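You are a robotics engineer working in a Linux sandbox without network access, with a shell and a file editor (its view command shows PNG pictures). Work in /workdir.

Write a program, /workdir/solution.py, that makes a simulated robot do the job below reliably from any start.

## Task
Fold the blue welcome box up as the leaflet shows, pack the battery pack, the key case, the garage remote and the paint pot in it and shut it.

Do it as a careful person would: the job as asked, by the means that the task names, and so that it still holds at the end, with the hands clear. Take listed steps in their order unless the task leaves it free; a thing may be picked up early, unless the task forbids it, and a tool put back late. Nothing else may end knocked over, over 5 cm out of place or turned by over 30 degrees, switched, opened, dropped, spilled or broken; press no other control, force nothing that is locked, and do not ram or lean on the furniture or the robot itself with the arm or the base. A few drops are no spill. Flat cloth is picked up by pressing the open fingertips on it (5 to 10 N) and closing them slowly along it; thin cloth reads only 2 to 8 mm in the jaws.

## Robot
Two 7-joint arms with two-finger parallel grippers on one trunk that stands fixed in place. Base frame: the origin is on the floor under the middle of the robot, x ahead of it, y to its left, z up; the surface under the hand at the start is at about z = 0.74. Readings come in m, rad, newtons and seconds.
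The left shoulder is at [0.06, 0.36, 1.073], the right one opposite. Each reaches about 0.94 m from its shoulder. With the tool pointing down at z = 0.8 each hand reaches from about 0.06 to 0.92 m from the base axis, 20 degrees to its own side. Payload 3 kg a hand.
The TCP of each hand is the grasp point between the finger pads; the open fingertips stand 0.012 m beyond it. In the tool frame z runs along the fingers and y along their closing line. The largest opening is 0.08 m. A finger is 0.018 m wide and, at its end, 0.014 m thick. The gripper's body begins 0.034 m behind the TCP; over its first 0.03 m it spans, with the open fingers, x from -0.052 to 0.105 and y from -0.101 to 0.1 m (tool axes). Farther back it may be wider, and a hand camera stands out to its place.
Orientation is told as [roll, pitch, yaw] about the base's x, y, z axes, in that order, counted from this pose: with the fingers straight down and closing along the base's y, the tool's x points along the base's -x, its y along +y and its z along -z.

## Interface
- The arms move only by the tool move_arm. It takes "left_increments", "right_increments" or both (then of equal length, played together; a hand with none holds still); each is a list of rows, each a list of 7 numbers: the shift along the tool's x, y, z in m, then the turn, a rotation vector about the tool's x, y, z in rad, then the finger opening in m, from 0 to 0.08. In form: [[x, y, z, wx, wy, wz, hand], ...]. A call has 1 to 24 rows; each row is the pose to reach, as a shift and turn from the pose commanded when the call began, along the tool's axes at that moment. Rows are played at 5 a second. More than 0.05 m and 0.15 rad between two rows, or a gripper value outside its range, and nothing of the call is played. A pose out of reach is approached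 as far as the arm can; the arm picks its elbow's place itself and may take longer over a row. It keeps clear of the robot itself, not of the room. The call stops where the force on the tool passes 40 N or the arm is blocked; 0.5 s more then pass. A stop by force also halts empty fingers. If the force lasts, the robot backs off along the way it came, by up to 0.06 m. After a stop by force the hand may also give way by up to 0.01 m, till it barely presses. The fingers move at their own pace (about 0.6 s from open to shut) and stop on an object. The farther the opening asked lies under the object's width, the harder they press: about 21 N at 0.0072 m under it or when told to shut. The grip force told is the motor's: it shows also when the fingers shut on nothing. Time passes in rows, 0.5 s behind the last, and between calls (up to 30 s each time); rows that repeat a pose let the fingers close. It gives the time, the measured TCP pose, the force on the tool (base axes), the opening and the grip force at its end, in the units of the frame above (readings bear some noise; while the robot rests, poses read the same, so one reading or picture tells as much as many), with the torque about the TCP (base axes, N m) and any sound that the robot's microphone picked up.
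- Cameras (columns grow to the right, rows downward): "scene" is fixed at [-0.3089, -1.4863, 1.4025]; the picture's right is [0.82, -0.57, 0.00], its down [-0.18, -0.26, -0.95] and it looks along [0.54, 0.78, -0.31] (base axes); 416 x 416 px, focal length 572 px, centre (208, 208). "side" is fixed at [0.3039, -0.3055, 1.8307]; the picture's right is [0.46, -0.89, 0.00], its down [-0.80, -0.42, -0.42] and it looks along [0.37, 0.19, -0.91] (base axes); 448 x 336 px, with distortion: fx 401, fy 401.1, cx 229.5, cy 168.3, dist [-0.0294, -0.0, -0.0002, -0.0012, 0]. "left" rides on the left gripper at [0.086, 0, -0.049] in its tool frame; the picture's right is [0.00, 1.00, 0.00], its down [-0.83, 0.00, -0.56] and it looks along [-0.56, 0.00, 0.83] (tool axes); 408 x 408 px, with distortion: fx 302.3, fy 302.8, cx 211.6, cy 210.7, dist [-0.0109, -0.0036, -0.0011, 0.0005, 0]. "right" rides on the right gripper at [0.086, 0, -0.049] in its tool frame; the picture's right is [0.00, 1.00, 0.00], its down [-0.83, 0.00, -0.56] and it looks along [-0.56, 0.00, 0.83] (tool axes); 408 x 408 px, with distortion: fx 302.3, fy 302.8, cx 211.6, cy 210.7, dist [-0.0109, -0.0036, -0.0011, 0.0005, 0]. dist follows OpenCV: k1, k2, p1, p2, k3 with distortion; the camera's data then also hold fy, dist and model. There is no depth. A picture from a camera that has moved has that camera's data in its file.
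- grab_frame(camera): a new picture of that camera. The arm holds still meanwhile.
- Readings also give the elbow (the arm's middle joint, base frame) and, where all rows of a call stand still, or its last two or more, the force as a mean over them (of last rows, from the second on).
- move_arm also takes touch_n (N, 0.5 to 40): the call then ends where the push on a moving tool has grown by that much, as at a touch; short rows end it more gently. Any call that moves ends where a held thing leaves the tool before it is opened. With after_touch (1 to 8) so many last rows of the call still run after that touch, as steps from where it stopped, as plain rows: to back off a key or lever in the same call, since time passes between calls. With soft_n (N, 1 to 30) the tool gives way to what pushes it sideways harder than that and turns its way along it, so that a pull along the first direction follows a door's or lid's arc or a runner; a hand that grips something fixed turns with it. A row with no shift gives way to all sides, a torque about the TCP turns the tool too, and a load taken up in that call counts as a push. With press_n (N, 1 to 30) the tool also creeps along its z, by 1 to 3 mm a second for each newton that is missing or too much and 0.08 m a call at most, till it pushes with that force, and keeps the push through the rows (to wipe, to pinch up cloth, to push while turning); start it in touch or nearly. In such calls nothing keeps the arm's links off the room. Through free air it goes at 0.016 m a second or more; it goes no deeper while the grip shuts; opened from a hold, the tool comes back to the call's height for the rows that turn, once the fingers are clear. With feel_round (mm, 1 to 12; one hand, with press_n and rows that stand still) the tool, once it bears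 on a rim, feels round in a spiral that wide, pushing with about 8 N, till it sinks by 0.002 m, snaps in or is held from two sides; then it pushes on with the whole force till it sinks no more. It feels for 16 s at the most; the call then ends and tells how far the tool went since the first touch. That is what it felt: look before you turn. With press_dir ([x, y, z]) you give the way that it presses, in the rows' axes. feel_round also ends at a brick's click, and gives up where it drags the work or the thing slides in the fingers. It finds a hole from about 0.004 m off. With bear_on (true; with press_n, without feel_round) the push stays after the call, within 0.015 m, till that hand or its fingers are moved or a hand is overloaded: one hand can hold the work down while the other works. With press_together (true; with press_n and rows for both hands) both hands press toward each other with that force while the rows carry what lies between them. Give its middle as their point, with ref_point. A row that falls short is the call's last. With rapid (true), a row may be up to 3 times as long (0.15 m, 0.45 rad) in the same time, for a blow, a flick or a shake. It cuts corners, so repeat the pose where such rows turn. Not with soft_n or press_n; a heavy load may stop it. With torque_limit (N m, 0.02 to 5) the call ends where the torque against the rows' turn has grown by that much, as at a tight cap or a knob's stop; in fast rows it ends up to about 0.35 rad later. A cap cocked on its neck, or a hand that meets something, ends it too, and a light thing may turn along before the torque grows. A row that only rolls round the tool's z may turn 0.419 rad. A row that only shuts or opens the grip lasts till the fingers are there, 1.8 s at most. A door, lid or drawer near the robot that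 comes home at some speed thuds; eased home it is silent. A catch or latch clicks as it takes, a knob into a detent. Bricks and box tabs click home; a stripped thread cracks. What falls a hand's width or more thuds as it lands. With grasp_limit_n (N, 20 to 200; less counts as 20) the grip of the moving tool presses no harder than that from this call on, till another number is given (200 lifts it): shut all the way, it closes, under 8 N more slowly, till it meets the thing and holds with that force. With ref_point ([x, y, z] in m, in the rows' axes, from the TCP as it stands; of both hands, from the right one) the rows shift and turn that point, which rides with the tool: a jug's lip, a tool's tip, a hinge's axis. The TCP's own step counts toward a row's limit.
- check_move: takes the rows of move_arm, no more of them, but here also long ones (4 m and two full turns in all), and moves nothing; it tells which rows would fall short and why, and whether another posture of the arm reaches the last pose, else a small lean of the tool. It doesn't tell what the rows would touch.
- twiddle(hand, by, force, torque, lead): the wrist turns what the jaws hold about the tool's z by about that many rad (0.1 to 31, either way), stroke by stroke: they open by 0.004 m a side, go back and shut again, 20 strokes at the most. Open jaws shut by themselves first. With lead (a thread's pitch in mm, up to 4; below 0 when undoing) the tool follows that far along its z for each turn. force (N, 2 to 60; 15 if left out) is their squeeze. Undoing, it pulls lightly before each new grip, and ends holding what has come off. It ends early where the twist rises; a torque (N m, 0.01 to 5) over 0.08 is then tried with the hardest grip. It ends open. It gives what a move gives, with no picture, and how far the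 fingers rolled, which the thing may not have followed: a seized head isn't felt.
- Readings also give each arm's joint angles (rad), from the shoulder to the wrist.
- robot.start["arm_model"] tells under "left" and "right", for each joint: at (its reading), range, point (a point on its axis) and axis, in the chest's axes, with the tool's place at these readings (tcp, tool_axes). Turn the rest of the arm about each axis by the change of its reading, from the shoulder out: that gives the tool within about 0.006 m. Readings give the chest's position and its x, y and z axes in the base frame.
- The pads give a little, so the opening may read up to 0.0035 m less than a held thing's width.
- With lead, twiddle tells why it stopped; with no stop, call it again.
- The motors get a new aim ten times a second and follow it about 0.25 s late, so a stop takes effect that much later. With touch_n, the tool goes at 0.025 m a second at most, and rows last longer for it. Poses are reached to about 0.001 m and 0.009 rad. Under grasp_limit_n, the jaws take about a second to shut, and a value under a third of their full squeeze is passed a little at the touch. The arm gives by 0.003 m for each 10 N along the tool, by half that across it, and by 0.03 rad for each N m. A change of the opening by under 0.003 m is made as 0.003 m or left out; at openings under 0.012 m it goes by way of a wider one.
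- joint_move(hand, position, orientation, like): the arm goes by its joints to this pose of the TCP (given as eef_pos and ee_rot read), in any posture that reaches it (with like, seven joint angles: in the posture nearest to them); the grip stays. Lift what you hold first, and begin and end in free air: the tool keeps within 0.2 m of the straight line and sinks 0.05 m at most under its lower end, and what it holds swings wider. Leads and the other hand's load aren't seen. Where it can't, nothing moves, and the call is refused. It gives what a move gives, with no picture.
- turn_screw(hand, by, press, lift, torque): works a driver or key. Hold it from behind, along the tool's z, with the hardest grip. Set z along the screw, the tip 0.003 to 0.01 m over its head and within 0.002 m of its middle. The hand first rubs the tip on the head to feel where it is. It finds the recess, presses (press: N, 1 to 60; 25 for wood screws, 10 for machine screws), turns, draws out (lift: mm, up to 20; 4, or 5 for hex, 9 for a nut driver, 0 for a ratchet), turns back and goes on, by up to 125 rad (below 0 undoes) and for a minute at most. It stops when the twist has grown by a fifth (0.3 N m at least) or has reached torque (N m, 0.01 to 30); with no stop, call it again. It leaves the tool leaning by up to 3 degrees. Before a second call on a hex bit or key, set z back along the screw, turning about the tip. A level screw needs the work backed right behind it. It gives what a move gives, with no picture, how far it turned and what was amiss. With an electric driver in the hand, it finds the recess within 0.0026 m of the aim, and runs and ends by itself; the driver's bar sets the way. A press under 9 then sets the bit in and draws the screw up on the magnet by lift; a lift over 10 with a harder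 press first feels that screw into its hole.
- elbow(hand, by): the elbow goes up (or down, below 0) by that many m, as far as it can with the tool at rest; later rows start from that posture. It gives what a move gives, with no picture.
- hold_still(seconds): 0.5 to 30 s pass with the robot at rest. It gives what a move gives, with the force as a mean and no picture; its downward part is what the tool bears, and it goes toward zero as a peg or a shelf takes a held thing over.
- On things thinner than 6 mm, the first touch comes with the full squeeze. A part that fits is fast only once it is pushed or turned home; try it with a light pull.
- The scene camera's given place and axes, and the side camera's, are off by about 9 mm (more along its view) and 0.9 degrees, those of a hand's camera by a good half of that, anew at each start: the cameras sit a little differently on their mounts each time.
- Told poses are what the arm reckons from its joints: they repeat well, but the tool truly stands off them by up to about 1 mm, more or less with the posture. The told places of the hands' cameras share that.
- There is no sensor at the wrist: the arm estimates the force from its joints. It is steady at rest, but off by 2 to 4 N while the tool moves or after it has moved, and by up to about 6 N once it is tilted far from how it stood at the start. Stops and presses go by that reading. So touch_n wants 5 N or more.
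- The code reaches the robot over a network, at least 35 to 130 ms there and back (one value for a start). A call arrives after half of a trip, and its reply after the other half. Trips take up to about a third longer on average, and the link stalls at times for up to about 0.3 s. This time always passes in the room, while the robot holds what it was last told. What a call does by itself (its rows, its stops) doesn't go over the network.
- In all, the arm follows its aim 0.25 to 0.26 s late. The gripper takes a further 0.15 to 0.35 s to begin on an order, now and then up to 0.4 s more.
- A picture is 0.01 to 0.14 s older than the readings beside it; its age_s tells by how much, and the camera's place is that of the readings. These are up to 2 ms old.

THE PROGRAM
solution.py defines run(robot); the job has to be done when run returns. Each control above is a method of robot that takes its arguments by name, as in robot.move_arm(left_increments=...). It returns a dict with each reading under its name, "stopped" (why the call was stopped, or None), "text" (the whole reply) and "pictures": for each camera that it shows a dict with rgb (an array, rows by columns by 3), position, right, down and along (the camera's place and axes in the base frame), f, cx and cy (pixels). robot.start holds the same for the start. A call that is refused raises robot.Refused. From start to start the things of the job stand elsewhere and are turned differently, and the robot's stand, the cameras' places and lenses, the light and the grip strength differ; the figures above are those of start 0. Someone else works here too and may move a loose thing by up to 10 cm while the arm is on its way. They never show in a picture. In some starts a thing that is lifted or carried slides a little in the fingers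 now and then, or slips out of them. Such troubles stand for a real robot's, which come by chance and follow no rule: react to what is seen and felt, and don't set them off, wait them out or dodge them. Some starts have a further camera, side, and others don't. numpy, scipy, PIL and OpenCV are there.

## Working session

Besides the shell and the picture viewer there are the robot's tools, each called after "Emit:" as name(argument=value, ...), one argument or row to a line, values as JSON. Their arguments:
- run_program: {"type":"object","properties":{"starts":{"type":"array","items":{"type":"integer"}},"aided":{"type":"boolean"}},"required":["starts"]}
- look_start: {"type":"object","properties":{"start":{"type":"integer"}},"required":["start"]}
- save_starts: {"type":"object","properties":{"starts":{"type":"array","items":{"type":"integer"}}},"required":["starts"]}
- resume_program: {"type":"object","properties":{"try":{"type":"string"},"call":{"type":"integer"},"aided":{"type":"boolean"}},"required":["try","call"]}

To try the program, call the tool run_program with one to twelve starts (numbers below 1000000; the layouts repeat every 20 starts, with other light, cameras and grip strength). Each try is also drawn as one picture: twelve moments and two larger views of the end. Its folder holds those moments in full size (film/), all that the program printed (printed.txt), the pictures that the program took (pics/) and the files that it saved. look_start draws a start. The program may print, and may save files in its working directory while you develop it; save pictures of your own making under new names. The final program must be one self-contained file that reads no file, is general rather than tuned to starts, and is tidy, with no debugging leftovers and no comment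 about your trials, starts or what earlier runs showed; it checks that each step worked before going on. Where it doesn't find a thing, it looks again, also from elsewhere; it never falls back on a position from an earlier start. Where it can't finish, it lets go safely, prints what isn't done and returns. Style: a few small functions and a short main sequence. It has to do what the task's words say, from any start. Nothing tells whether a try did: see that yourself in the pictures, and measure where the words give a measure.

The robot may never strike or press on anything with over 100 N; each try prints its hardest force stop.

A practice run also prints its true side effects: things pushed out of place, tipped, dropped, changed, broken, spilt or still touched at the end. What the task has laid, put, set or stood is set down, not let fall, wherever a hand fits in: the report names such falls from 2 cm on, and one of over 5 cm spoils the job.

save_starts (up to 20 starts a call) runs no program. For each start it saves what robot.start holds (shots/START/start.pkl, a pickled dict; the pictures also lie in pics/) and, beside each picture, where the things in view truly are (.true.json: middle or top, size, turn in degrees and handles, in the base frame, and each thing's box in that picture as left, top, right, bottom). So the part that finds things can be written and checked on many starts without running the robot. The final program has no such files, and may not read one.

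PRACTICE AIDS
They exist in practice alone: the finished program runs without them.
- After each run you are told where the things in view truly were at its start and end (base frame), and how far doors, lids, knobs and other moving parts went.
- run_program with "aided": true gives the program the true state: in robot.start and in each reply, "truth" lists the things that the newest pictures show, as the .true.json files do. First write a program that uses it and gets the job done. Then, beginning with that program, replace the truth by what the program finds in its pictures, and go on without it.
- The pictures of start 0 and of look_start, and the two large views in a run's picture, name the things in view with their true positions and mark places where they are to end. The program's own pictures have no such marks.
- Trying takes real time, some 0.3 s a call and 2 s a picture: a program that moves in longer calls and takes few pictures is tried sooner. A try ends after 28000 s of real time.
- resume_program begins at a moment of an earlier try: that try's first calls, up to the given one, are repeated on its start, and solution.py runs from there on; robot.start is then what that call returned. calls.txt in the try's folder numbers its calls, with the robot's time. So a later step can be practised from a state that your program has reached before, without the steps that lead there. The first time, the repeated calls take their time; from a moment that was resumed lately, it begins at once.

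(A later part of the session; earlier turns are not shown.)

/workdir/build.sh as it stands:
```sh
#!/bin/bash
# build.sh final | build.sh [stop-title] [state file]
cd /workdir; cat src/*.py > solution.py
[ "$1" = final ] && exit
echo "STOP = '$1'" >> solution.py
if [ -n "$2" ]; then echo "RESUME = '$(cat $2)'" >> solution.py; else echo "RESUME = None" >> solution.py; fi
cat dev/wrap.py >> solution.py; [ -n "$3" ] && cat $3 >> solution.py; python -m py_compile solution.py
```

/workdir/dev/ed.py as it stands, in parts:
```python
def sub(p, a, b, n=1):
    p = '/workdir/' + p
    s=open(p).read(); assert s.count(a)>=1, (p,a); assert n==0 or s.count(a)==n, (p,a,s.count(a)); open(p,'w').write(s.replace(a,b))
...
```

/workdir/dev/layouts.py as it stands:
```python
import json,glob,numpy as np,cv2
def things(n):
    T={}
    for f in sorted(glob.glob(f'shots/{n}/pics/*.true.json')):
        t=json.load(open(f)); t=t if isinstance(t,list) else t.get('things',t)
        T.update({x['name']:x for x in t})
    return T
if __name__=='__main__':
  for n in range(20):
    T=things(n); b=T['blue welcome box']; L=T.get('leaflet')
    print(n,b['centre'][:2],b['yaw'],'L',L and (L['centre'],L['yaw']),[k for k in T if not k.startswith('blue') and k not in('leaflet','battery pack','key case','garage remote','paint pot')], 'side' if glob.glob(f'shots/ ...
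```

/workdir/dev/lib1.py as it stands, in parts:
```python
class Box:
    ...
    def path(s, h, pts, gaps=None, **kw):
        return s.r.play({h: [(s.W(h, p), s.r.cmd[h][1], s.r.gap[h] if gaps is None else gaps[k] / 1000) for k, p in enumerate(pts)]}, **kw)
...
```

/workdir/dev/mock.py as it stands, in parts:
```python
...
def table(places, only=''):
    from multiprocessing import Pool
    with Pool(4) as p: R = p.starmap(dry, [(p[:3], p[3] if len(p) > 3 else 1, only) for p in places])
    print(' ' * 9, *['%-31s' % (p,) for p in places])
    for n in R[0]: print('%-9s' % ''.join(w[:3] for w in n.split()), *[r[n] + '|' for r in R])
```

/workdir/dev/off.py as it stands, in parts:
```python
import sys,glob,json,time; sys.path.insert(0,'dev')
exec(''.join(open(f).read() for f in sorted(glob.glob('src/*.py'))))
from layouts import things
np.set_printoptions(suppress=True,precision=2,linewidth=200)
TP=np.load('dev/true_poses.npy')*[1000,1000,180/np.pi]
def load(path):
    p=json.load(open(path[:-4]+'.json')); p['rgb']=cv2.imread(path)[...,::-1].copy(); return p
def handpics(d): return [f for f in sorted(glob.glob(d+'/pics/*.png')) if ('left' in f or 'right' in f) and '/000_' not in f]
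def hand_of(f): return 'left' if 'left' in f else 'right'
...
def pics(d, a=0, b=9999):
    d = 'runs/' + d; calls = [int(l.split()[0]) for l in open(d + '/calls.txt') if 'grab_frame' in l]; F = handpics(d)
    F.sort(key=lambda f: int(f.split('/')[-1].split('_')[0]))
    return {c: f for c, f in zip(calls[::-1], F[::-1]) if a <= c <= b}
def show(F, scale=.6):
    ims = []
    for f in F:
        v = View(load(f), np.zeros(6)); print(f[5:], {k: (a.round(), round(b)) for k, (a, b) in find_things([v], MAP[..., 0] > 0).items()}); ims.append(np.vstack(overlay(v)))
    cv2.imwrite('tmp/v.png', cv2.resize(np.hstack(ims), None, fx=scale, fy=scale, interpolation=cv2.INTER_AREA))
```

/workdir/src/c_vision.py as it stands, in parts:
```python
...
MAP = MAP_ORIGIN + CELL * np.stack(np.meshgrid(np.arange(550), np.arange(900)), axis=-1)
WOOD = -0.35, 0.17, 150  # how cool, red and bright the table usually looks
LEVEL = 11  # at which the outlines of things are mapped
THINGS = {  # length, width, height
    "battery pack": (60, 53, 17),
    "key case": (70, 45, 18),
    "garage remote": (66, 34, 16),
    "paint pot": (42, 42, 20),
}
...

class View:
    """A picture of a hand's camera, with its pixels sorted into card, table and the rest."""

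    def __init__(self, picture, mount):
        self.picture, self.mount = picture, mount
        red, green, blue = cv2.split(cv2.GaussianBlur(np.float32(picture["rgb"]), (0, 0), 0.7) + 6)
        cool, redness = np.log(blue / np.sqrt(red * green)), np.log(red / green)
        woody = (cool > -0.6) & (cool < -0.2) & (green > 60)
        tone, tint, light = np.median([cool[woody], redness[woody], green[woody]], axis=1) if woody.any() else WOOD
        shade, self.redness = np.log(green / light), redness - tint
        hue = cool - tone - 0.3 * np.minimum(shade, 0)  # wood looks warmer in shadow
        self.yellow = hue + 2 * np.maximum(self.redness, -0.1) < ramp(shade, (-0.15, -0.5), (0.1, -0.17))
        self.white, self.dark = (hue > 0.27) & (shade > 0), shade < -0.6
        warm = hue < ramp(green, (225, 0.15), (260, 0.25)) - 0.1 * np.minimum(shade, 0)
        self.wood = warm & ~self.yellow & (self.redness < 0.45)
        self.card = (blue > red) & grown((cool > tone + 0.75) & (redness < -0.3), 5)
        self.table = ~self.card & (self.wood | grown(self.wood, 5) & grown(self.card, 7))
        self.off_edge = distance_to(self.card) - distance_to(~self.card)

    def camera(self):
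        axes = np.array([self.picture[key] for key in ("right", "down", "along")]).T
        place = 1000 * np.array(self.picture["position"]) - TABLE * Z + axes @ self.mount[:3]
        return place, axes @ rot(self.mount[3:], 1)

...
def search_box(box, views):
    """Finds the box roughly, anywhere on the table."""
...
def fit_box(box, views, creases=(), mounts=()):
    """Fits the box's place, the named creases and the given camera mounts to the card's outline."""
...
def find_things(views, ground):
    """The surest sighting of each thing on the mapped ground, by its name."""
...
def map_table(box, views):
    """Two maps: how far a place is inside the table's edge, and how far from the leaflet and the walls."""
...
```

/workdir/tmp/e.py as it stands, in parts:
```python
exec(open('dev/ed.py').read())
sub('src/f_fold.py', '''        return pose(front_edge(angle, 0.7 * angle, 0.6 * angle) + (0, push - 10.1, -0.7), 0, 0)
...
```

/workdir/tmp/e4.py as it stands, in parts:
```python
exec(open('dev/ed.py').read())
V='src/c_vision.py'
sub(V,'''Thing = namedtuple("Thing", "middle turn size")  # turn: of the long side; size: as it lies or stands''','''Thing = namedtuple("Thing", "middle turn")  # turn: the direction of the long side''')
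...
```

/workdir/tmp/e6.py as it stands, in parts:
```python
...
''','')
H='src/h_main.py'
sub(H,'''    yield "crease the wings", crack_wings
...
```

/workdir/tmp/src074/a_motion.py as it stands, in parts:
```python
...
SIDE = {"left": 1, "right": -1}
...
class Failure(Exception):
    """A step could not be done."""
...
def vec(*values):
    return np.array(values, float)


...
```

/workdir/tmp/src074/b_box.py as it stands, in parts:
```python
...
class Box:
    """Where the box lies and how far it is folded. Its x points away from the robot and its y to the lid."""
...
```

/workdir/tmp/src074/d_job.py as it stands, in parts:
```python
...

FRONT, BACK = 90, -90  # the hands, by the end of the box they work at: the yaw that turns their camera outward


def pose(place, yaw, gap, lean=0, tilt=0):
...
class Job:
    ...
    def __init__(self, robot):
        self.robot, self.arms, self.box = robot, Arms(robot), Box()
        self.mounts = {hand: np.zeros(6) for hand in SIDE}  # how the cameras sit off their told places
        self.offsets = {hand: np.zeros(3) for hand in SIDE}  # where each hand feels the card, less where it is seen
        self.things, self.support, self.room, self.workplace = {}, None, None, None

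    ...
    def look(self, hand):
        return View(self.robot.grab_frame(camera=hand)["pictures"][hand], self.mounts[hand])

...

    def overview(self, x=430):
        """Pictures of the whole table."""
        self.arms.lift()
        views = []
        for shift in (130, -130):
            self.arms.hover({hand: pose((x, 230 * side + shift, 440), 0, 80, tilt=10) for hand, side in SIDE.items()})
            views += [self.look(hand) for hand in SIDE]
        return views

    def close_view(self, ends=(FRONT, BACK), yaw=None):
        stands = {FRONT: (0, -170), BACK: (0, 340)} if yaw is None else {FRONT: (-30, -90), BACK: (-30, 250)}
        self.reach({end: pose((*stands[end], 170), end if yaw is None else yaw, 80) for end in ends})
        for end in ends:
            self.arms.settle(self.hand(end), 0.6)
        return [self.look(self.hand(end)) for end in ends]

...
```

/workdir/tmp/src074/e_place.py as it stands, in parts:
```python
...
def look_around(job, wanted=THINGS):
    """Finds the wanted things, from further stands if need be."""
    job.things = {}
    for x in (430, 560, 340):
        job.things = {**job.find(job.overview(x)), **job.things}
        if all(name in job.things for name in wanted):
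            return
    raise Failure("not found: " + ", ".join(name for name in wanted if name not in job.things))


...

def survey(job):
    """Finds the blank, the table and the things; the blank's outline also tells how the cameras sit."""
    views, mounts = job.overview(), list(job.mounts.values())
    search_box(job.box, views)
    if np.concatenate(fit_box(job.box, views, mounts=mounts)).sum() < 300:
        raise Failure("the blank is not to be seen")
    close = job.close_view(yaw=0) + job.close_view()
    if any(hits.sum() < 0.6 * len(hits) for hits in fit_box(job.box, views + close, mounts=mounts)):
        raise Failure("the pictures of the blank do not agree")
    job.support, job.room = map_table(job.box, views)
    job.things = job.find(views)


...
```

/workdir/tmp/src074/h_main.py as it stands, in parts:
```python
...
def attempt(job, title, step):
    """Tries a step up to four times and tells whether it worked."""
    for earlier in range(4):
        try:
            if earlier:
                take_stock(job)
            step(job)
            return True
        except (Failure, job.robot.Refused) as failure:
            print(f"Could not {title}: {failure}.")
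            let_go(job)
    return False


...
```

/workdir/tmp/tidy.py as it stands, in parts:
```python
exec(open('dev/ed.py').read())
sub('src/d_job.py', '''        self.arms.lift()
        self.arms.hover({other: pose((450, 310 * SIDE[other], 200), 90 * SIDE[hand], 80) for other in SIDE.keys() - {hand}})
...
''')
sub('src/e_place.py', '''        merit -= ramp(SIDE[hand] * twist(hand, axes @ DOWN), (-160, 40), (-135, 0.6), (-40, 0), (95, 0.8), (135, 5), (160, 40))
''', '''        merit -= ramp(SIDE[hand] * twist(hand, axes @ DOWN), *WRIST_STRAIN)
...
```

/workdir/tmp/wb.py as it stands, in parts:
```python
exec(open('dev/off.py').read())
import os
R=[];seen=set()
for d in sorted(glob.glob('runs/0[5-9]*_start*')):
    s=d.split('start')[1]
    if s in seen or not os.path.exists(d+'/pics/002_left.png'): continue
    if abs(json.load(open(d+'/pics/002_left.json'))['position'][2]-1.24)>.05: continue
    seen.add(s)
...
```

```bash
cd /workdir && python - <<'E'
exec(open('dev/ed.py').read())
p='src/c_vision.py'
sub(p,'WOOD = -0.35, 0.17, 150  # how cool, red and bright the table usually looks','WOOD = vec(176, 150, 115)  # the colour of the table, seen without a cast')
sub(p,'''class View:
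    """A picture of a hand's camera, with its pixels sorted into card, table and the rest."""

    def __init__(self, picture, mount):
        self.picture, self.mount = picture, mount
        red, green, blue = cv2.split(cv2.GaussianBlur(np.float32(picture["rgb"]), (0, 0), 0.7) + 6)
        cool, redness = np.log(blue / np.sqrt(red * green)), np.log(red / green)
        woody = (cool > -0.6) & (cool < -0.2) & (green > 60)
        tone, tint, light = np.median([cool[woody], redness[woody], green[woody]], axis=1) if woody.any() else WOOD
''','''def smoothed(picture):
    return cv2.GaussianBlur(np.float32(picture["rgb"]), (0, 0), 0.7) + 6


def tones(colours):
    """How cool, red and bright the colours are."""
    red, green, blue = np.moveaxis(np.float32(colours), -1, 0)
    return np.array([np.log(blue / np.sqrt(red * green)), np.log(red / green), green])


def white_balance(picture):
    """Gains that undo a camera's colour cast, from an overview: the warmer half of its upper part is table."""
    colours = smoothed(picture)[40:240]
    cool = tones(colours)[0]
    gains = WOOD / np.median(colours[cool <= np.median(cool)], axis=0)
    return gains / gains[1]


class View:
    """A picture of a hand's camera, with its pixels sorted into card, table and the rest."""

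    def __init__(self, picture, mount, gains):
        self.picture, self.mount = picture, mount
        cool, redness, green = pixels = tones(gains * smoothed(picture))
        woody = (cool > -0.6) & (cool < -0.2) & (green > 60)
        tone, tint, light = np.median(pixels[:, woody], axis=1) if woody.any() else tones(WOOD)
''')
sub(p,'self.card = (blue > red) & grown','self.card = (cool > redness / 2) & grown')
p='src/d_job.py'
sub(p,'''        return View(self.robot.grab_frame(camera=hand)["pictures"][hand], self.mounts[hand])''','''        picture = self.robot.grab_frame(camera=hand)["pictures"][hand]
        if hand not in self.gains:
            self.gains[hand] = white_balance(picture)
        return View(picture, self.mounts[hand], self.gains[hand])''')
sub(p,'self.things, self.support, self.room, self.workplace = {}, None, None, None','self.gains, self.things = {}, {}\n        self.support = self.room = self.workplace = None')
sub(p,'''FRONT, BACK = 90, -90  # the hands, by the end of the box they work at: the yaw that turns their camera outward
''','''FRONT, BACK = 90, -90  # the hands, by the end of the box they work at: the yaw that turns their camera outward
LOOKOUTS = 430, 560, 340  # how far ahead the hands stand for the first overview, and for further ones
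''')
sub(p,'def overview(self, x=430):','def overview(self, x=LOOKOUTS[0]):')
p='src/e_place.py'
sub(p,'for x in (430, 560, 340):','for x in LOOKOUTS:')
sub(p,'''def survey(job):
    """Finds the blank, the table and the things; the blank's outline also tells how the cameras sit."""
    views, mounts = job.overview(), list(job.mounts.values())
    search_box(job.box, views)
    if np.concatenate(fit_box(job.box, views, mounts=mounts)).sum() < 300:
        raise Failure("the blank is not to be seen")
    close = job.close_view(yaw=0) + job.close_view()
    if any(hits.sum() < 0.6 * len(hits) for hits''','''def survey(job):
    """Finds the blank, the table and the things; the blank's outline also tells how the cameras sit."""
    views, mounts = [], list(job.mounts.values())
    for x in LOOKOUTS:
        views += job.overview(x)
        search_box(job.box, views)
        if np.concatenate(fit_box(job.box, views, mounts=mounts)).sum() > 300:
            break
    else:
        raise Failure("the blank is not to be seen")
    close = job.close_view(yaw=0) + job.close_view()
    if any(hits.sum() < 0.6 * len(hits) - 5 for hits''')
sub('src/h_main.py','            if earlier:\n','            if earlier and step is not survey:\n')
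sub('dev/off.py',"from layouts import things","View.__init__.__defaults__=(1,)\nfrom layouts import things")
E
cat > dev/survey_eval.py <<'E'
import sys,glob,json,os; sys.path.insert(0,'dev')
exec(open('dev/off.py').read().replace("'src/*.py'",repr(sys.argv[1]+'/*.py')))
from multiprocessing import Pool
cv2.setNumThreads(1)
CAST=eval(sys.argv[2]) if len(sys.argv)>2 else None
D={}
for d in sorted(glob.glob('runs/0[5-9]*_start*')):
    if os.path.exists(d+'/pics/002_left.png') and abs(json.load(open(d+'/pics/002_left.json'))['position'][2]-1.24)<.05 and int(open(d+'/calls.txt').read().count('grab_frame'))==len(handpics(d)) and len(handpics(d))>=8: D[int(d.split('start')[1])]=d
def one(s):
    F=sorted(handpics(D[s]),key=lambda f:int(f.split('/')[-1].split('_')[0]))[:8]; mounts={h:np.zeros(6) for h in SIDE}; G={}; V=[]
    for f in F:
        p=load(f); h=hand_of(f)
        if CAST: p['rgb']=np.uint8(np.clip(p['rgb']*np.array(CAST),0,255))
        V.append(View(p,mounts[h],G.setdefault(h,white_balance(p))) if 'white_balance' in globals() else View(p,mounts[h]))
    box=Box(); search_box(box,V[:4]); fit_box(box,V[:4],mounts=list(mounts.values())); H=fit_box(box,V,mounts=list(mounts.values()))
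    e=box.place-TP[s%20]; e[2]=(e[2]+90)%180-90
    try: sup,room=map_table(box,V[:4])
    except Failure: return s,e,0,[-1]*4,0,0
    T=find_things(V[:4],np.minimum(sup,room)>-20); tr=things(s%20)
    return s,e,min((h.sum()+5)/max(len(h),1) for h in H),[np.linalg.norm(T[n].middle-1000*np.array(tr[n]['centre'][:2])) if n in T and n in tr else -1 if n not in T else 0 for n in THINGS],(sup>0).sum(),(room>0).sum()
with Pool(4) as p: R=p.map(one,sorted(D)[::2 if CAST else 1])
E=np.array([r[1] for r in R]); T=np.array([r[3] for r in R])
print(len(R),'pose mean',E.mean(0),'sd',E.std(0),'max',np.abs(E).max(0),'low hits',[(r[0],round(float(r[2]),2)) for r in R if r[2]<.9])
print('things',np.percentile(T[T>0],[50,90,100]),'bad',[(r[0],np.round(r[3])) for r in R if min(r[3])<0 or max(r[3])>10],'areas',np.percentile([r[4:] for r in R],[0,50,100],axis=0).T)
E
time python dev/survey_eval.py tmp/src074; time python dev/survey_eval.py src
```

```text
39 pose mean [ 0.06  0.32 -0.01] sd [0.71 0.53 0.09] max [1.49 1.8  0.24] low hits [(26, 0.86), (35, 0.77), (36, 0.82), (46, 0.82)]
things [1.32 2.68 4.83] bad [(50, array([ 3.,  2.,  1., -1.]))] areas [[207969. 214159. 277657.]
 [273399. 305282. 402471.]]
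39 pose mean [ 0.07  0.33 -0.01] sd [0.66 0.55 0.09] max [1.4  1.7  0.21] low hits [(26, 0.88)]
things [1.34 2.58 4.48] bad [] areas [[208081. 214324. 243263.]
 [274217. 301798. 333481.]]
real	4m27.968s
user	8m36.984s
sys	0m6.733s

real	3m33.811s
user	6m49.268s
sys	0m7.328s
```

```bash
cd /workdir; for c in "(.78,1,1.22)" "(.85,1.05,.85)" "(1.05,.85,1.05)" "(1.1,.9,.72)"; do echo $c; python dev/survey_eval.py src "$c"; done
```

```text
(.78,1,1.22)
20 pose mean [ 0.    0.41 -0.01] sd [0.53 0.59 0.08] max [1.08 1.7  0.2 ] low hits [(26, 0.89)]
things [1.44 2.94 4.72] bad [(20, array([ 2.,  1., -1.,  2.])), (22, array([ 2.,  2., -1.,  2.])), (24, array([ 1.,  2., -1.,  0.])), (37, array([ 2.,  5., -1.,  2.])), (41, array([ 2.,  1., -1.,  2.])), (43, array([ 3.,  1., -1.,  2.])), (49, array([ 1.,  1., -1.,  2.])), (59, array([ 1.,  1., -1.,  1.]))] areas [[209001. 216608. 245315.]
 [275542. 309151. 349391.]]
(.85,1.05,.85)
20 pose mean [-0.    0.42 -0.01] sd [0.53 0.59 0.08] max [1.08 1.7  0.21] low hits [(26, 0.88)]
things [1.38 2.46 3.81] bad [] areas [[208251.  213535.5 216320. ]
 [274649.  301040.  322652. ]]
(1.05,.85,1.05)
20 pose mean [ 0.    0.42 -0.01] sd [0.54 0.58 0.08] max [1.09 1.7  0.21] low hits [(26, 0.88)]
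things [1.42 2.61 3.82] bad [] areas [[208467.  213544.  216679. ]
 [275196.  301012.5 322735. ]]
(1.1,.9,.72)
20 pose mean [ 0.    0.43 -0.01] sd [0.54 0.58 0.08] max [1.09 1.7  0.22] low hits [(26, 0.9)]
things [1.38 2.38 3.81] bad [] areas [[208091. 213464. 216280.]
 [274206. 300870. 322560.]]
```

```bash
cd /workdir && cat > tmp/glare.py <<'E'
exec(open('dev/off.py').read())
from multiprocessing import Pool
cv2.setNumThreads(1)
def one(d):
    out=[];G={}
    for f in sorted(handpics(d),key=lambda f:int(f.split('/')[-1].split('_')[0])):
        p=load(f); v=View(p,np.zeros(6),G.setdefault(hand_of(f),white_balance(p))); n=(v.wood&(smoothed(p)[...,2]>256)).sum()
        out.append((int(n),f))
    return out
with Pool(4) as p: R=sorted(sum(p.map(one,glob.glob('runs/069_*')+glob.glob('runs/074_*')),[]))[::-1]
print(len(R),R[:8])
E
python tmp/glare.py; for s in 53 59; do cat runs/074_start$s/printed.txt; grep -n grab runs/074_start$s/calls.txt | awk '{printf "%s ",$1}' | sed 's/[0-9]*://g'; echo; done; head -5 runs/074_start53/calls.txt
```

```text
1491 [(13343, 'runs/069_start46/pics/461_right.png'), (8471, 'runs/069_start48/pics/007_right.png'), (4438, 'runs/069_start46/pics/386_right.png'), (2308, 'runs/069_start42/pics/013_right.png'), (1215, 'runs/069_start46/pics/345_left.png'), (1185, 'runs/069_start46/pics/012_right.png'), (790, 'runs/069_start46/pics/329_left.png'), (445, 'runs/069_start46/pics/312_left.png')]
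Could not make room: the garage remote is no longer where it was.
The box is folded, packed and shut.
2 3 5 6 11 12 15 16 20 23 27 30 33 34 36 37 41 42 45 46 68 69 80 81 103 104 125 126 146 147 161 162 175 192 203 228 229 256 257 272 273 293 294 309 310 324 325 336 337 346 347 351 354 362 366 367 371 374 382 387 388 391 394 402 407 408 412 415 423 434 435 464 465 
Could not make room: the key case is no longer where it was.
The box is folded, packed and shut.
2 3 5 6 11 12 16 17 20 23 28 31 35 36 38 39 44 45 48 49 68 69 79 80 102 103 125 126 147 148 162 163 176 194 205 232 233 261 262 279 280 302 303 318 319 334 335 346 347 356 357 361 364 372 376 377 381 384 392 396 397 401 404 412 416 417 421 424 432 443 444 474 475 
1 2.2 s move_arm
2 2.3 s grab_frame
3 2.4 s grab_frame
4 4.7 s move_arm
5 4.8 s grab_frame
```

```bash
cd /workdir && cat > tmp/t53.py <<'E'
exec(open('dev/off.py').read())
P=pics('074_start53'); Q=pics('074_start59')
show([P[27],P[30],P[42],P[45],Q[28],Q[31],Q[45]],.42)
E
python tmp/t53.py
```

```text
074_start53/pics/031_right.png {}
074_start53/pics/035_right.png {}
074_start53/pics/049_left.png {}
074_start53/pics/053_right.png {}
074_start59/pics/033_right.png {}
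074_start59/pics/037_right.png {}
074_start59/pics/054_left.png {}
```

View /workdir/tmp/v.png

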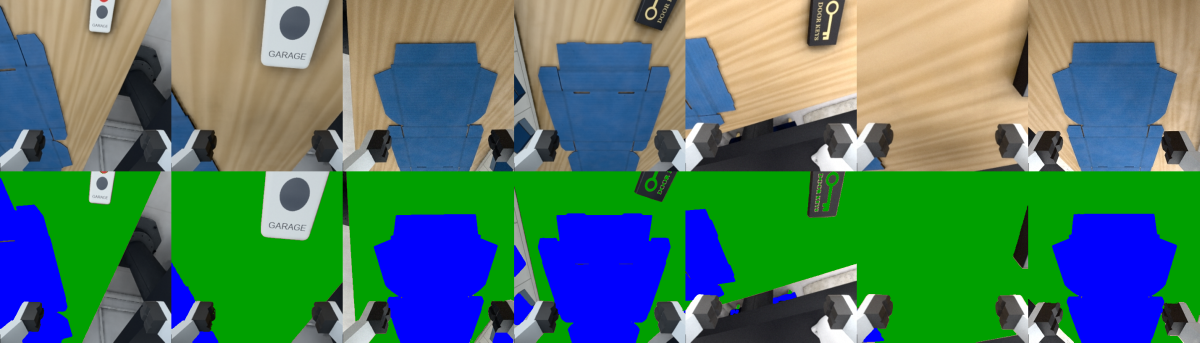

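```bash
cd /workdir && ./build.sh final && python -m py_compile solution.py && awk 'length>120' solution.py; python -m pyflakes solution.py 2>&1 | head; cp solution.py tmp/final075.py; cp -r src tmp/src075; md5sum solution.py
```

```text
python3.13: No module named pyflakes
e125dcab3f3d097b1b04113868436910  solution.py
```

Emit:
run_program(
  starts=[50,60,61,62,63,64,65,66,67,68,69,70],
)

```text
start 50: the program ran to its end; ended at 736 s after 481 calls; force stops 0; side effects: none; picture: runs/080_start50/film.png
truly, at the start (base frame, m): blue welcome box middle [0.449, 0.132, 0.741], turned 176.0 degrees; battery pack middle [0.546, 0.408, 0.748], turned -93.0 degrees; blue welcome box inside top [0.449, 0.13, 0.743], turned 176.0 degrees; key case middle [0.395, -0.321, 0.749], turned 96.0 degrees; garage remote middle [0.576, -0.31, 0.748], turned 22.0 degrees; paint pot middle [0.604, 0.49, 0.75], turned 6.0 degrees; blue welcome box lid middle [0.433, -0.104, 0.741], turned to 0.0 degrees (shut 90.0, open 0.0); blue welcome box back wall middle [0.441, 0.011, 0.741], turned to -0.0 degrees (shut 90.0, open 0.0); blue welcome box left lid wing middle [0.539, -0.114, 0.741], turned to 0.0 degrees (shut 90.0, open 0.0); blue welcome box left back ear middle [0.556, 0.004, 0.741], turned to 0.0 degrees (shut 90.0, open 0.0); blue welcome box right lid wing middle [0.327, -0.1, 0.741], turned to 0.0 degrees (shut 90.0, open 0.0); blue welcome box lid flap middle [0.426, -0.215, 0.741], turned to 0.0 degrees (shut 90.0, open 0.0); blue welcome box right back ear middle [0.326, 0.019, 0.741], turned to 0.0 degrees (shut 90.0, open 0.0); blue welcome box left side middle [0.565, 0.124, 0.741], turned to 0.0 degrees (shut 90.0, open 0.0);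 blue welcome box left front ear middle [0.573, 0.246, 0.741], turned to -0.0 degrees (shut 90.0, open 0.0); blue welcome box inner wall middle [0.461, 0.306, 0.741], turned to 0.0 degrees (shut 90.0, open 0.0)
truly, at the end (base frame, m): blue welcome box middle [0.449, 0.025, 0.741], turned -177.0 degrees; battery pack middle [0.419, -0.019, 0.751], turned -88.0 degrees; key case middle [0.483, 0.065, 0.752], turned 92.0 degrees; garage remote middle [0.492, -0.017, 0.751], turned 3.0 degrees; paint pot middle [0.412, 0.063, 0.753], turned 8.0 degrees; blue welcome box wall top middle [0.445, 0.119, 0.79], turned to 88.1 degrees (shut 90.0, open 0.0); blue welcome box front wall middle [0.445, 0.122, 0.766], turned to 89.4 degrees (shut 90.0, open 0.0); blue welcome box inner wall middle [0.445, 0.115, 0.766], turned to 91.1 degrees (shut 90.0, open 0.0); blue welcome box lid flap middle [0.445, 0.11, 0.767], turned to 86.2 degrees (shut 90.0, open 0.0); blue welcome box left front ear middle [0.507, 0.122, 0.766], turned to 89.6 degrees (shut 90.0, open 0.0); blue welcome box right front ear middle [0.382, 0.116, 0.766], turned to 89.6 degrees (shut 90.0, open 0.0); blue welcome box lid middle [0.45, 0.018, 0.788], turned to 93.5 degrees (shut 90.0, open 0.0); blue welcome box left lid wing middle [0.536, 0.025, 0.769], turned to 90.7 degrees (shut 90.0, open 0.0); blue welcome box right lid wing middle [0.363, 0.017, 0.769], turned to 90.7 degrees (shut 90.0, open 0.0); blue welcome box left side middle [0.541, 0.03, 0.766], turned to 89.3 degrees (shut 90.0, open 0.0); blue welcome box right side middle [0.358, 0.021, 0.766], turned to 89.3 degrees (shut 90.0, open 0.0)
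truly, parts that move: blue welcome box lid turns from 90 (shut) to 0 (open) degrees: 0 at the start, -2.3 to 93.5 on the way, 93.5 at the end; blue welcome box back wall turns from 90 (shut) to 0 (open) degrees: -0 at the start, -0.3 to 90.5 on the way, 87.4 at the end; blue welcome box left lid wing turns from 90 (shut) to 0 (open) degrees: 0 at the start, 0 to 172 on the way, 90.7 at the end; blue welcome box left back ear turns from 90 (shut) to 0 (open) degrees: 0 at the start, 0 to 167.5 on the way, 89.5 at the end; blue welcome box right lid wing turns from 90 (shut) to 0 (open) degrees: 0 at the start, 0 to 172 on the way, 90.7 at the end; blue welcome box lid flap turns from 90 (shut) to 0 (open) degrees: 0 at the start, 0 to 108.9 on the way, 86.2 at the end; blue welcome box right back ear turns from 90 (shut) to 0 (open) degrees: 0 at the start, -0.1 to 168.8 on the way, 89.5 at the end; blue welcome box left side turns from 90 (shut) to 0 (open) degrees: 0 at the start, -0.1 to 91.9 on the way, 89.3 at the end
The box is folded, packed and shut.

start 60: the program ran to its end; ended at 706 s after 477 calls; force stops 0; side effects: none; picture: runs/080_start60/film.png
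truly, at the start (base frame, m): blue welcome box middle [0.582, -0.035, 0.741], turned -34.0 degrees; battery pack middle [0.596, 0.365, 0.748], turned 143.0 degrees; blue welcome box inside top [0.583, -0.034, 0.743], turned -34.0 degrees; key case middle [0.591, -0.37, 0.749], turned -52.0 degrees; garage remote middle [0.625, -0.56, 0.748], turned -139.0 degrees; paint pot middle [0.756, 0.363, 0.75], turned -164.0 degrees; blue welcome box left lid wing middle [0.627, 0.223, 0.741], turned to 0.0 degrees (shut 90.0, open 0.0); blue welcome box left back ear middle [0.553, 0.129, 0.741], turned to 0.0 degrees (shut 90.0, open 0.0); blue welcome box lid middle [0.713, 0.162, 0.741], turned to 0.0 degrees (shut 90.0, open 0.0); blue welcome box back wall middle [0.649, 0.066, 0.741], turned to -0.0 degrees (shut 90.0, open 0.0); blue welcome box inner wall middle [0.485, -0.181, 0.741], turned to 0.0 degrees (shut 90.0, open 0.0); blue welcome box right front ear middle [0.611, -0.201, 0.741], turned to -0.0 degrees (shut 90.0, open 0.0); blue welcome box wall top middle [0.5, -0.158, 0.741], turned to -0.0 degrees (shut 90.0, open 0.0); blue welcome box lid flap middle [0.775, 0.254, 0.741], turned to 0.0 degrees (shut 90.0, open 0.0); blue welcome box front wall middle [0.515, -0.135, 0.741], turned to -0.0 degrees (shut 90.0, open 0.0); blue welcome box left side middle [0.486, 0.029, 0.741], turned to 0.0 degrees (shut 90.0, open 0.0)
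truly, at the end (base frame, m): blue welcome box middle [0.53, -0.104, 0.741], turned 0.0 degrees; battery pack middle [0.499, -0.061, 0.751], turned 90.0 degrees; blue welcome box inside top [0.53, -0.102, 0.743], turned 0.0 degrees; key case middle [0.565, -0.139, 0.752], turned -90.0 degrees; garage remote middle [0.57, -0.059, 0.751], turned 179.0 degrees; paint pot middle [0.493, -0.14, 0.753], turned -164.0 degrees; blue welcome box wall top middle [0.53, -0.197, 0.79], turned to 87.8 degrees (shut 90.0, open 0.0); blue welcome box front wall middle [0.53, -0.201, 0.766], turned to 89.4 degrees (shut 90.0, open 0.0); blue welcome box inner wall middle [0.53, -0.194, 0.766], turned to 91.3 degrees (shut 90.0, open 0.0); blue welcome box lid flap middle [0.53, -0.189, 0.768], turned to 86.4 degrees (shut 90.0, open 0.0); blue welcome box right front ear middle [0.592, -0.197, 0.766], turned to 89.6 degrees (shut 90.0, open 0.0); blue welcome box left front ear middle [0.467, -0.197, 0.766], turned to 89.6 degrees (shut 90.0, open 0.0); blue welcome box lid middle [0.53, -0.097, 0.788], turned to 93.2 degrees (shut 90.0, open 0.0); blue welcome box right lid wing middle [0.617, -0.1, 0.77], turned to 90.6 degrees (shut 90.0, open 0.0); blue welcome box left lid wing middle [0.443, -0.1, 0.77], turned to 90.4 degrees (shut 90.0, open 0.0); blue welcome box right side middle [0.622, -0.104, 0.766], turned to 89.3 degrees (shut 90.0, open 0.0)
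truly, parts that move: blue welcome box left lid wing turns from 90 (shut) to 0 (open) degrees: 0 at the start, 0 to 172 on the way, 90.4 at the end; blue welcome box left back ear turns from 90 (shut) to 0 (open) degrees: 0 at the start, -0.1 to 168.7 on the way, 89.5 at the end; blue welcome box lid turns from 90 (shut) to 0 (open) degrees: 0 at the start, -2.3 to 93.2 on the way, 93.2 at the end; blue welcome box back wall turns from 90 (shut) to 0 (open) degrees: -0 at the start, -0.3 to 90.5 on the way, 87.4 at the end; blue welcome box inner wall turns from 90 (shut) to 0 (open) degrees: 0 at the start, 0 to 110 on the way, 91.3 at the end; blue welcome box right front ear turns from 90 (shut) to 0 (open) degrees: -0 at the start, -0 to 169.4 on the way, 89.6 at the end; blue welcome box wall top turns from 90 (shut) to 0 (open) degrees: -0 at the start, -0 to 91.8 on the way, 87.8 at the end; blue welcome box lid flap turns from 90 (shut) to 0 (open) degrees: 0 at the start, 0 to 111.2 on the way, 86.4 at the end
The box is folded, packed and shut.

start 61: the program ran to its end; ended at 754 s after 479 calls; force stops 0; side effects: none; picture: runs/080_start61/film.png
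truly, at the start (base frame, m): blue welcome box middle [0.469, -0.068, 0.741], turned 3.0 degrees; battery pack middle [0.46, 0.355, 0.748], turned -77.0 degrees; blue welcome box inside top [0.469, -0.066, 0.743], turned 3.0 degrees; key case middle [0.52, -0.384, 0.749], turned -168.0 degrees; garage remote middle [0.6, -0.301, 0.748], turned 93.0 degrees; paint pot middle [0.775, 0.292, 0.75], turned 152.0 degrees; blue welcome box right lid wing middle [0.562, 0.177, 0.741], turned to 0.0 degrees (shut 90.0, open 0.0); blue welcome box right back ear middle [0.578, 0.058, 0.741], turned to 0.0 degrees (shut 90.0, open 0.0); blue welcome box wall top middle [0.477, -0.216, 0.741], turned to -0.0 degrees (shut 90.0, open 0.0); blue welcome box inner wall middle [0.478, -0.243, 0.741], turned to 0.0 degrees (shut 90.0, open 0.0); blue welcome box front wall middle [0.475, -0.189, 0.741], turned to -0.0 degrees (shut 90.0, open 0.0); blue welcome box lid middle [0.456, 0.168, 0.741], turned to 0.0 degrees (shut 90.0, open 0.0); blue welcome box left front ear middle [0.36, -0.196, 0.741], turned to -0.0 degrees (shut 90.0, open 0.0); blue welcome box right front ear middle [0.591, -0.184, 0.741], turned to -0.0 degrees (shut 90.0, open 0.0); leaflet middle [0.801, -0.032, 0.873], turned -99.0 degrees; blue welcome box back wall middle [0.463, 0.053, 0.741], turned to -0.0 degrees (shut 90.0, open 0.0)
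truly, at the end (base frame, m): blue welcome box middle [0.469, -0.043, 0.741], turned 0.0 degrees; battery pack middle [0.437, -0.001, 0.751], turned -89.0 degrees; blue welcome box inside top [0.469, -0.042, 0.743], turned 0.0 degrees; key case middle [0.504, -0.082, 0.752], turned -90.0 degrees; garage remote middle [0.509, 0.001, 0.751], turned -180.0 degrees; paint pot middle [0.432, -0.079, 0.753], turned 153.0 degrees; blue welcome box wall top middle [0.47, -0.137, 0.79], turned to 87.8 degrees (shut 90.0, open 0.0); blue welcome box front wall middle [0.47, -0.14, 0.766], turned to 89.4 degrees (shut 90.0, open 0.0); blue welcome box inner wall middle [0.47, -0.133, 0.766], turned to 91.4 degrees (shut 90.0, open 0.0); blue welcome box lid flap middle [0.47, -0.129, 0.767], turned to 86.3 degrees (shut 90.0, open 0.0); blue welcome box right front ear middle [0.532, -0.136, 0.766], turned to 89.6 degrees (shut 90.0, open 0.0); blue welcome box left front ear middle [0.407, -0.137, 0.766], turned to 89.6 degrees (shut 90.0, open 0.0); blue welcome box lid middle [0.469, -0.036, 0.788], turned to 93.3 degrees (shut 90.0, open 0.0); blue welcome box right lid wing middle [0.556, -0.039, 0.769], turned to 91.1 degrees (shut 90.0, open 0.0); blue welcome box left lid wing middle [0.382, -0.04, 0.769], turned to 90.3 degrees (shut 90.0, open 0.0); blue welcome box right side middle [0.561, -0.043, 0.766], turned to 89.3 degrees (shut 90.0, open 0.0)
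truly, parts that move: blue welcome box right lid wing turns from 90 (shut) to 0 (open) degrees: 0 at the start, 0 to 172 on the way, 91.1 at the end; blue welcome box right back ear turns from 90 (shut) to 0 (open) degrees: 0 at the start, -0.1 to 168.9 on the way, 89.5 at the end; blue welcome box wall top turns from 90 (shut) to 0 (open) degrees: -0 at the start, -0 to 88.9 on the way, 87.8 at the end; blue welcome box inner wall turns from 90 (shut) to 0 (open) degrees: 0 at the start, 0 to 110 on the way, 91.4 at the end; blue welcome box front wall turns from 90 (shut) to 0 (open) degrees: -0 at the start, -0.2 to 90 on the way, 89.4 at the end; blue welcome box lid turns from 90 (shut) to 0 (open) degrees: 0 at the start, -2.4 to 93.3 on the way, 93.3 at the end; blue welcome box left front ear turns from 90 (shut) to 0 (open) degrees: -0 at the start, -0 to 168.5 on the way, 89.6 at the end; blue welcome box right front ear turns from 90 (shut) to 0 (open) degrees: -0 at the start, -0 to 168.3 on the way, 89.6 at the end
The box is folded, packed and shut.

start 62: the program ran to its end; ended at 778 s after 500 calls; force stops 0; side effects: none; picture: runs/080_start62/film.png
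truly, at the start (base frame, m): blue welcome box middle [0.536, -0.156, 0.741], turned 19.0 degrees; battery pack middle [0.406, 0.264, 0.748], turned -141.0 degrees; blue welcome box inside top [0.535, -0.155, 0.743], turned 19.0 degrees; key case middle [0.595, -0.515, 0.749], turned -62.0 degrees; garage remote middle [0.467, -0.418, 0.748], turned -132.0 degrees; paint pot middle [0.5, 0.294, 0.75], turned 164.0 degrees; blue welcome box right lid wing middle [0.557, 0.105, 0.741], turned to 0.0 degrees (shut 90.0, open 0.0); blue welcome box inner wall middle [0.594, -0.321, 0.741], turned to 0.0 degrees (shut 90.0, open 0.0); blue welcome box left front ear middle [0.467, -0.31, 0.741], turned to -0.0 degrees (shut 90.0, open 0.0); blue welcome box right back ear middle [0.605, -0.005, 0.741], turned to 0.0 degrees (shut 90.0, open 0.0); blue welcome box wall top middle [0.585, -0.296, 0.741], turned to -0.0 degrees (shut 90.0, open 0.0); blue welcome box front wall middle [0.576, -0.27, 0.741], turned to -0.0 degrees (shut 90.0, open 0.0); blue welcome box lid middle [0.458, 0.067, 0.741], turned to 0.0 degrees (shut 90.0, open 0.0); blue welcome box lid flap middle [0.422, 0.172, 0.741], turned to 0.0 degrees (shut 90.0, open 0.0); leaflet middle [0.819, -0.098, 0.873], turned -94.0 degrees; blue welcome box back wall middle [0.496, -0.042, 0.741], turned to -0.0 degrees (shut 90.0, open 0.0)
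truly, at the end (base frame, m): blue welcome box middle [0.5, -0.067, 0.741], turned 0.0 degrees; battery pack middle [0.469, -0.023, 0.751], turned -91.0 degrees; blue welcome box inside top [0.5, -0.065, 0.743], turned 0.0 degrees; key case middle [0.534, -0.104, 0.752], turned -90.0 degrees; garage remote middle [0.539, -0.025, 0.751], turned 179.0 degrees; paint pot middle [0.464, -0.102, 0.753], turned 164.0 degrees; blue welcome box wall top middle [0.5, -0.16, 0.79], turned to 87.5 degrees (shut 90.0, open 0.0); blue welcome box front wall middle [0.5, -0.164, 0.766], turned to 89.4 degrees (shut 90.0, open 0.0); blue welcome box inner wall middle [0.5, -0.157, 0.766], turned to 91.7 degrees (shut 90.0, open 0.0); blue welcome box lid flap middle [0.5, -0.152, 0.768], turned to 86.4 degrees (shut 90.0, open 0.0); blue welcome box right front ear middle [0.563, -0.16, 0.766], turned to 89.6 degrees (shut 90.0, open 0.0); blue welcome box left front ear middle [0.437, -0.16, 0.766], turned to 89.6 degrees (shut 90.0, open 0.0); blue welcome box lid middle [0.5, -0.06, 0.788], turned to 93.3 degrees (shut 90.0, open 0.0); blue welcome box right lid wing middle [0.587, -0.063, 0.769], turned to 90.9 degrees (shut 90.0, open 0.0); blue welcome box left lid wing middle [0.413, -0.062, 0.769], turned to 90.3 degrees (shut 90.0, open 0.0); blue welcome box right side middle [0.592, -0.067, 0.766], turned to 89.3 degrees (shut 90.0, open 0.0)
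truly, parts that move: blue welcome box right lid wing turns from 90 (shut) to 0 (open) degrees: 0 at the start, 0 to 172 on the way, 90.9 at the end; blue welcome box inner wall turns from 90 (shut) to 0 (open) degrees: 0 at the start, 0 to 110.1 on the way, 91.7 at the end; blue welcome box left front ear turns from 90 (shut) to 0 (open) degrees: -0 at the start, -0 to 168.6 on the way, 89.6 at the end; blue welcome box right back ear turns from 90 (shut) to 0 (open) degrees: 0 at the start, 0 to 168.6 on the way, 89.5 at the end; blue welcome box wall top turns from 90 (shut) to 0 (open) degrees: -0 at the start, -0 to 88.4 on the way, 87.5 at the end; blue welcome box front wall turns from 90 (shut) to 0 (open) degrees: -0 at the start, -0.2 to 90.4 on the way, 89.4 at the end; blue welcome box lid turns from 90 (shut) to 0 (open) degrees: 0 at the start, -2.4 to 93.3 on the way, 93.3 at the end; blue welcome box lid flap turns from 90 (shut) to 0 (open) degrees: 0 at the start, 0 to 112.2 on the way, 86.4 at the end
The box is folded, packed and shut.

start 63: the program ran to its end; ended at 837 s after 539 calls; force stops 1, the hardest at 40 N; side effects: none; picture: runs/080_start63/film.png
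truly, at the start (base frame, m): blue welcome box middle [0.435, 0.02, 0.741], turned 0.0 degrees; battery pack middle [0.683, 0.533, 0.748], turned 87.0 degrees; blue welcome box inside top [0.435, 0.022, 0.743], turned 0.0 degrees; key case middle [0.373, -0.235, 0.749], turned 16.0 degrees; garage remote middle [0.552, -0.288, 0.748], turned -37.0 degrees; paint pot middle [0.472, 0.527, 0.75], turned 44.0 degrees; blue welcome box right lid wing middle [0.542, 0.259, 0.741], turned to 0.0 degrees (shut 90.0, open 0.0); blue welcome box lid middle [0.436, 0.256, 0.741], turned to 0.0 degrees (shut 90.0, open 0.0); blue welcome box lid flap middle [0.436, 0.367, 0.741], turned to 0.0 degrees (shut 90.0, open 0.0); blue welcome box right back ear middle [0.551, 0.14, 0.741], turned to 0.0 degrees (shut 90.0, open 0.0); blue welcome box back wall middle [0.436, 0.141, 0.741], turned to -0.0 degrees (shut 90.0, open 0.0); blue welcome box left lid wing middle [0.33, 0.26, 0.741], turned to 0.0 degrees (shut 90.0, open 0.0); leaflet middle [0.779, 0.192, 0.873], turned -83.0 degrees; blue welcome box left back ear middle [0.32, 0.14, 0.741], turned to 0.0 degrees (shut 90.0, open 0.0); blue welcome box right front ear middle [0.551, -0.103, 0.741], turned to -0.0 degrees (shut 90.0, open 0.0); blue welcome box right side middle [0.551, 0.02, 0.741], turned to 0.0 degrees (shut 90.0, open 0.0)
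truly, at the end (base frame, m): blue welcome box middle [0.439, 0.056, 0.741], turned -9.0 degrees; battery pack middle [0.414, 0.104, 0.751], turned 81.0 degrees; blue welcome box inside top [0.439, 0.058, 0.743], turned -9.0 degrees; key case middle [0.467, 0.015, 0.752], turned 81.0 degrees; garage remote middle [0.484, 0.095, 0.751], turned -9.0 degrees; paint pot middle [0.398, 0.028, 0.753], turned 36.0 degrees; blue welcome box wall top middle [0.424, -0.036, 0.79], turned to 88.7 degrees (shut 90.0, open 0.0); blue welcome box front wall middle [0.424, -0.039, 0.766], turned to 89.4 degrees (shut 90.0, open 0.0); blue welcome box inner wall middle [0.425, -0.032, 0.766], turned to 90.5 degrees (shut 90.0, open 0.0); blue welcome box lid flap middle [0.425, -0.028, 0.767], turned to 86.3 degrees (shut 90.0, open 0.0); blue welcome box left front ear middle [0.362, -0.026, 0.766], turned to 89.6 degrees (shut 90.0, open 0.0); blue welcome box right front ear middle [0.486, -0.046, 0.766], turned to 89.6 degrees (shut 90.0, open 0.0); blue welcome box lid middle [0.44, 0.063, 0.788], turned to 93.4 degrees (shut 90.0, open 0.0); blue welcome box left lid wing middle [0.354, 0.074, 0.769], turned to 90.7 degrees (shut 90.0, open 0.0); blue welcome box right lid wing middle [0.525, 0.047, 0.769], turned to 91.1 degrees (shut 90.0, open 0.0); blue welcome box left side middle [0.348, 0.07, 0.766], turned to 89.3 degrees (shut 90.0, open 0.0)
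truly, parts that move: blue welcome box right lid wing turns from 90 (shut) to 0 (open) degrees: 0 at the start, 0 to 172 on the way, 91.1 at the end; blue welcome box lid turns from 90 (shut) to 0 (open) degrees: 0 at the start, -2.2 to 93.4 on the way, 93.4 at the end; blue welcome box lid flap turns from 90 (shut) to 0 (open) degrees: 0 at the start, 0 to 110.3 on the way, 86.3 at the end; blue welcome box right back ear turns from 90 (shut) to 0 (open) degrees: 0 at the start, -0.1 to 169.3 on the way, 89.5 at the end; blue welcome box back wall turns from 90 (shut) to 0 (open) degrees: -0 at the start, -0.2 to 90.5 on the way, 87.4 at the end; blue welcome box left lid wing turns from 90 (shut) to 0 (open) degrees: 0 at the start, 0 to 171.6 on the way, 90.7 at the end; blue welcome box left back ear turns from 90 (shut) to 0 (open) degrees: 0 at the start, -0.1 to 168.8 on the way, 89.5 at the end; blue welcome box right front ear turns from 90 (shut) to 0 (open) degrees: -0 at the start, -0 to 169.3 on the way, 89.6 at the end
Could not fold the walls: the near side stands at 28 degrees.
Could not pack the garage remote: the garage remote is not between the fingers.
Could not pack the garage remote: the garage remote is not between the fingers.
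The box is folded, packed and shut.

start 64: the program ran to its end; ended at 784 s after 514 calls; force stops 0; side effects: none; picture: runs/080_start64/film.png
truly, at the start (base frame, m): blue welcome box middle [0.543, -0.106, 0.741], turned 16.0 degrees; battery pack middle [0.418, 0.344, 0.748], turned 117.0 degrees; blue welcome box inside top [0.542, -0.104, 0.743], turned 16.0 degrees; key case middle [0.523, -0.435, 0.749], turned -105.0 degrees; garage remote middle [0.713, -0.351, 0.748], turned 53.0 degrees; paint pot middle [0.546, 0.356, 0.75], turned 115.0 degrees; blue welcome box front wall middle [0.576, -0.222, 0.741], turned to -0.0 degrees (shut 90.0, open 0.0); blue welcome box wall top middle [0.584, -0.248, 0.741], turned to -0.0 degrees (shut 90.0, open 0.0); blue welcome box inner wall middle [0.591, -0.274, 0.741], turned to 0.0 degrees (shut 90.0, open 0.0); blue welcome box left front ear middle [0.466, -0.255, 0.741], turned to -0.0 degrees (shut 90.0, open 0.0); blue welcome box right front ear middle [0.688, -0.192, 0.741], turned to -0.0 degrees (shut 90.0, open 0.0); blue welcome box left side middle [0.432, -0.137, 0.741], turned to 0.0 degrees (shut 90.0, open 0.0); blue welcome box right side middle [0.654, -0.074, 0.741], turned to 0.0 degrees (shut 90.0, open 0.0); blue welcome box right lid wing middle [0.579, 0.154, 0.741], turned to 0.0 degrees (shut 90.0, open 0.0); blue welcome box back wall middle [0.51, 0.01, 0.741], turned to -0.0 degrees (shut 90.0, open 0.0); blue welcome box left back ear middle [0.399, -0.022, 0.741], turned to 0.0 degrees (shut 90.0, open 0.0)
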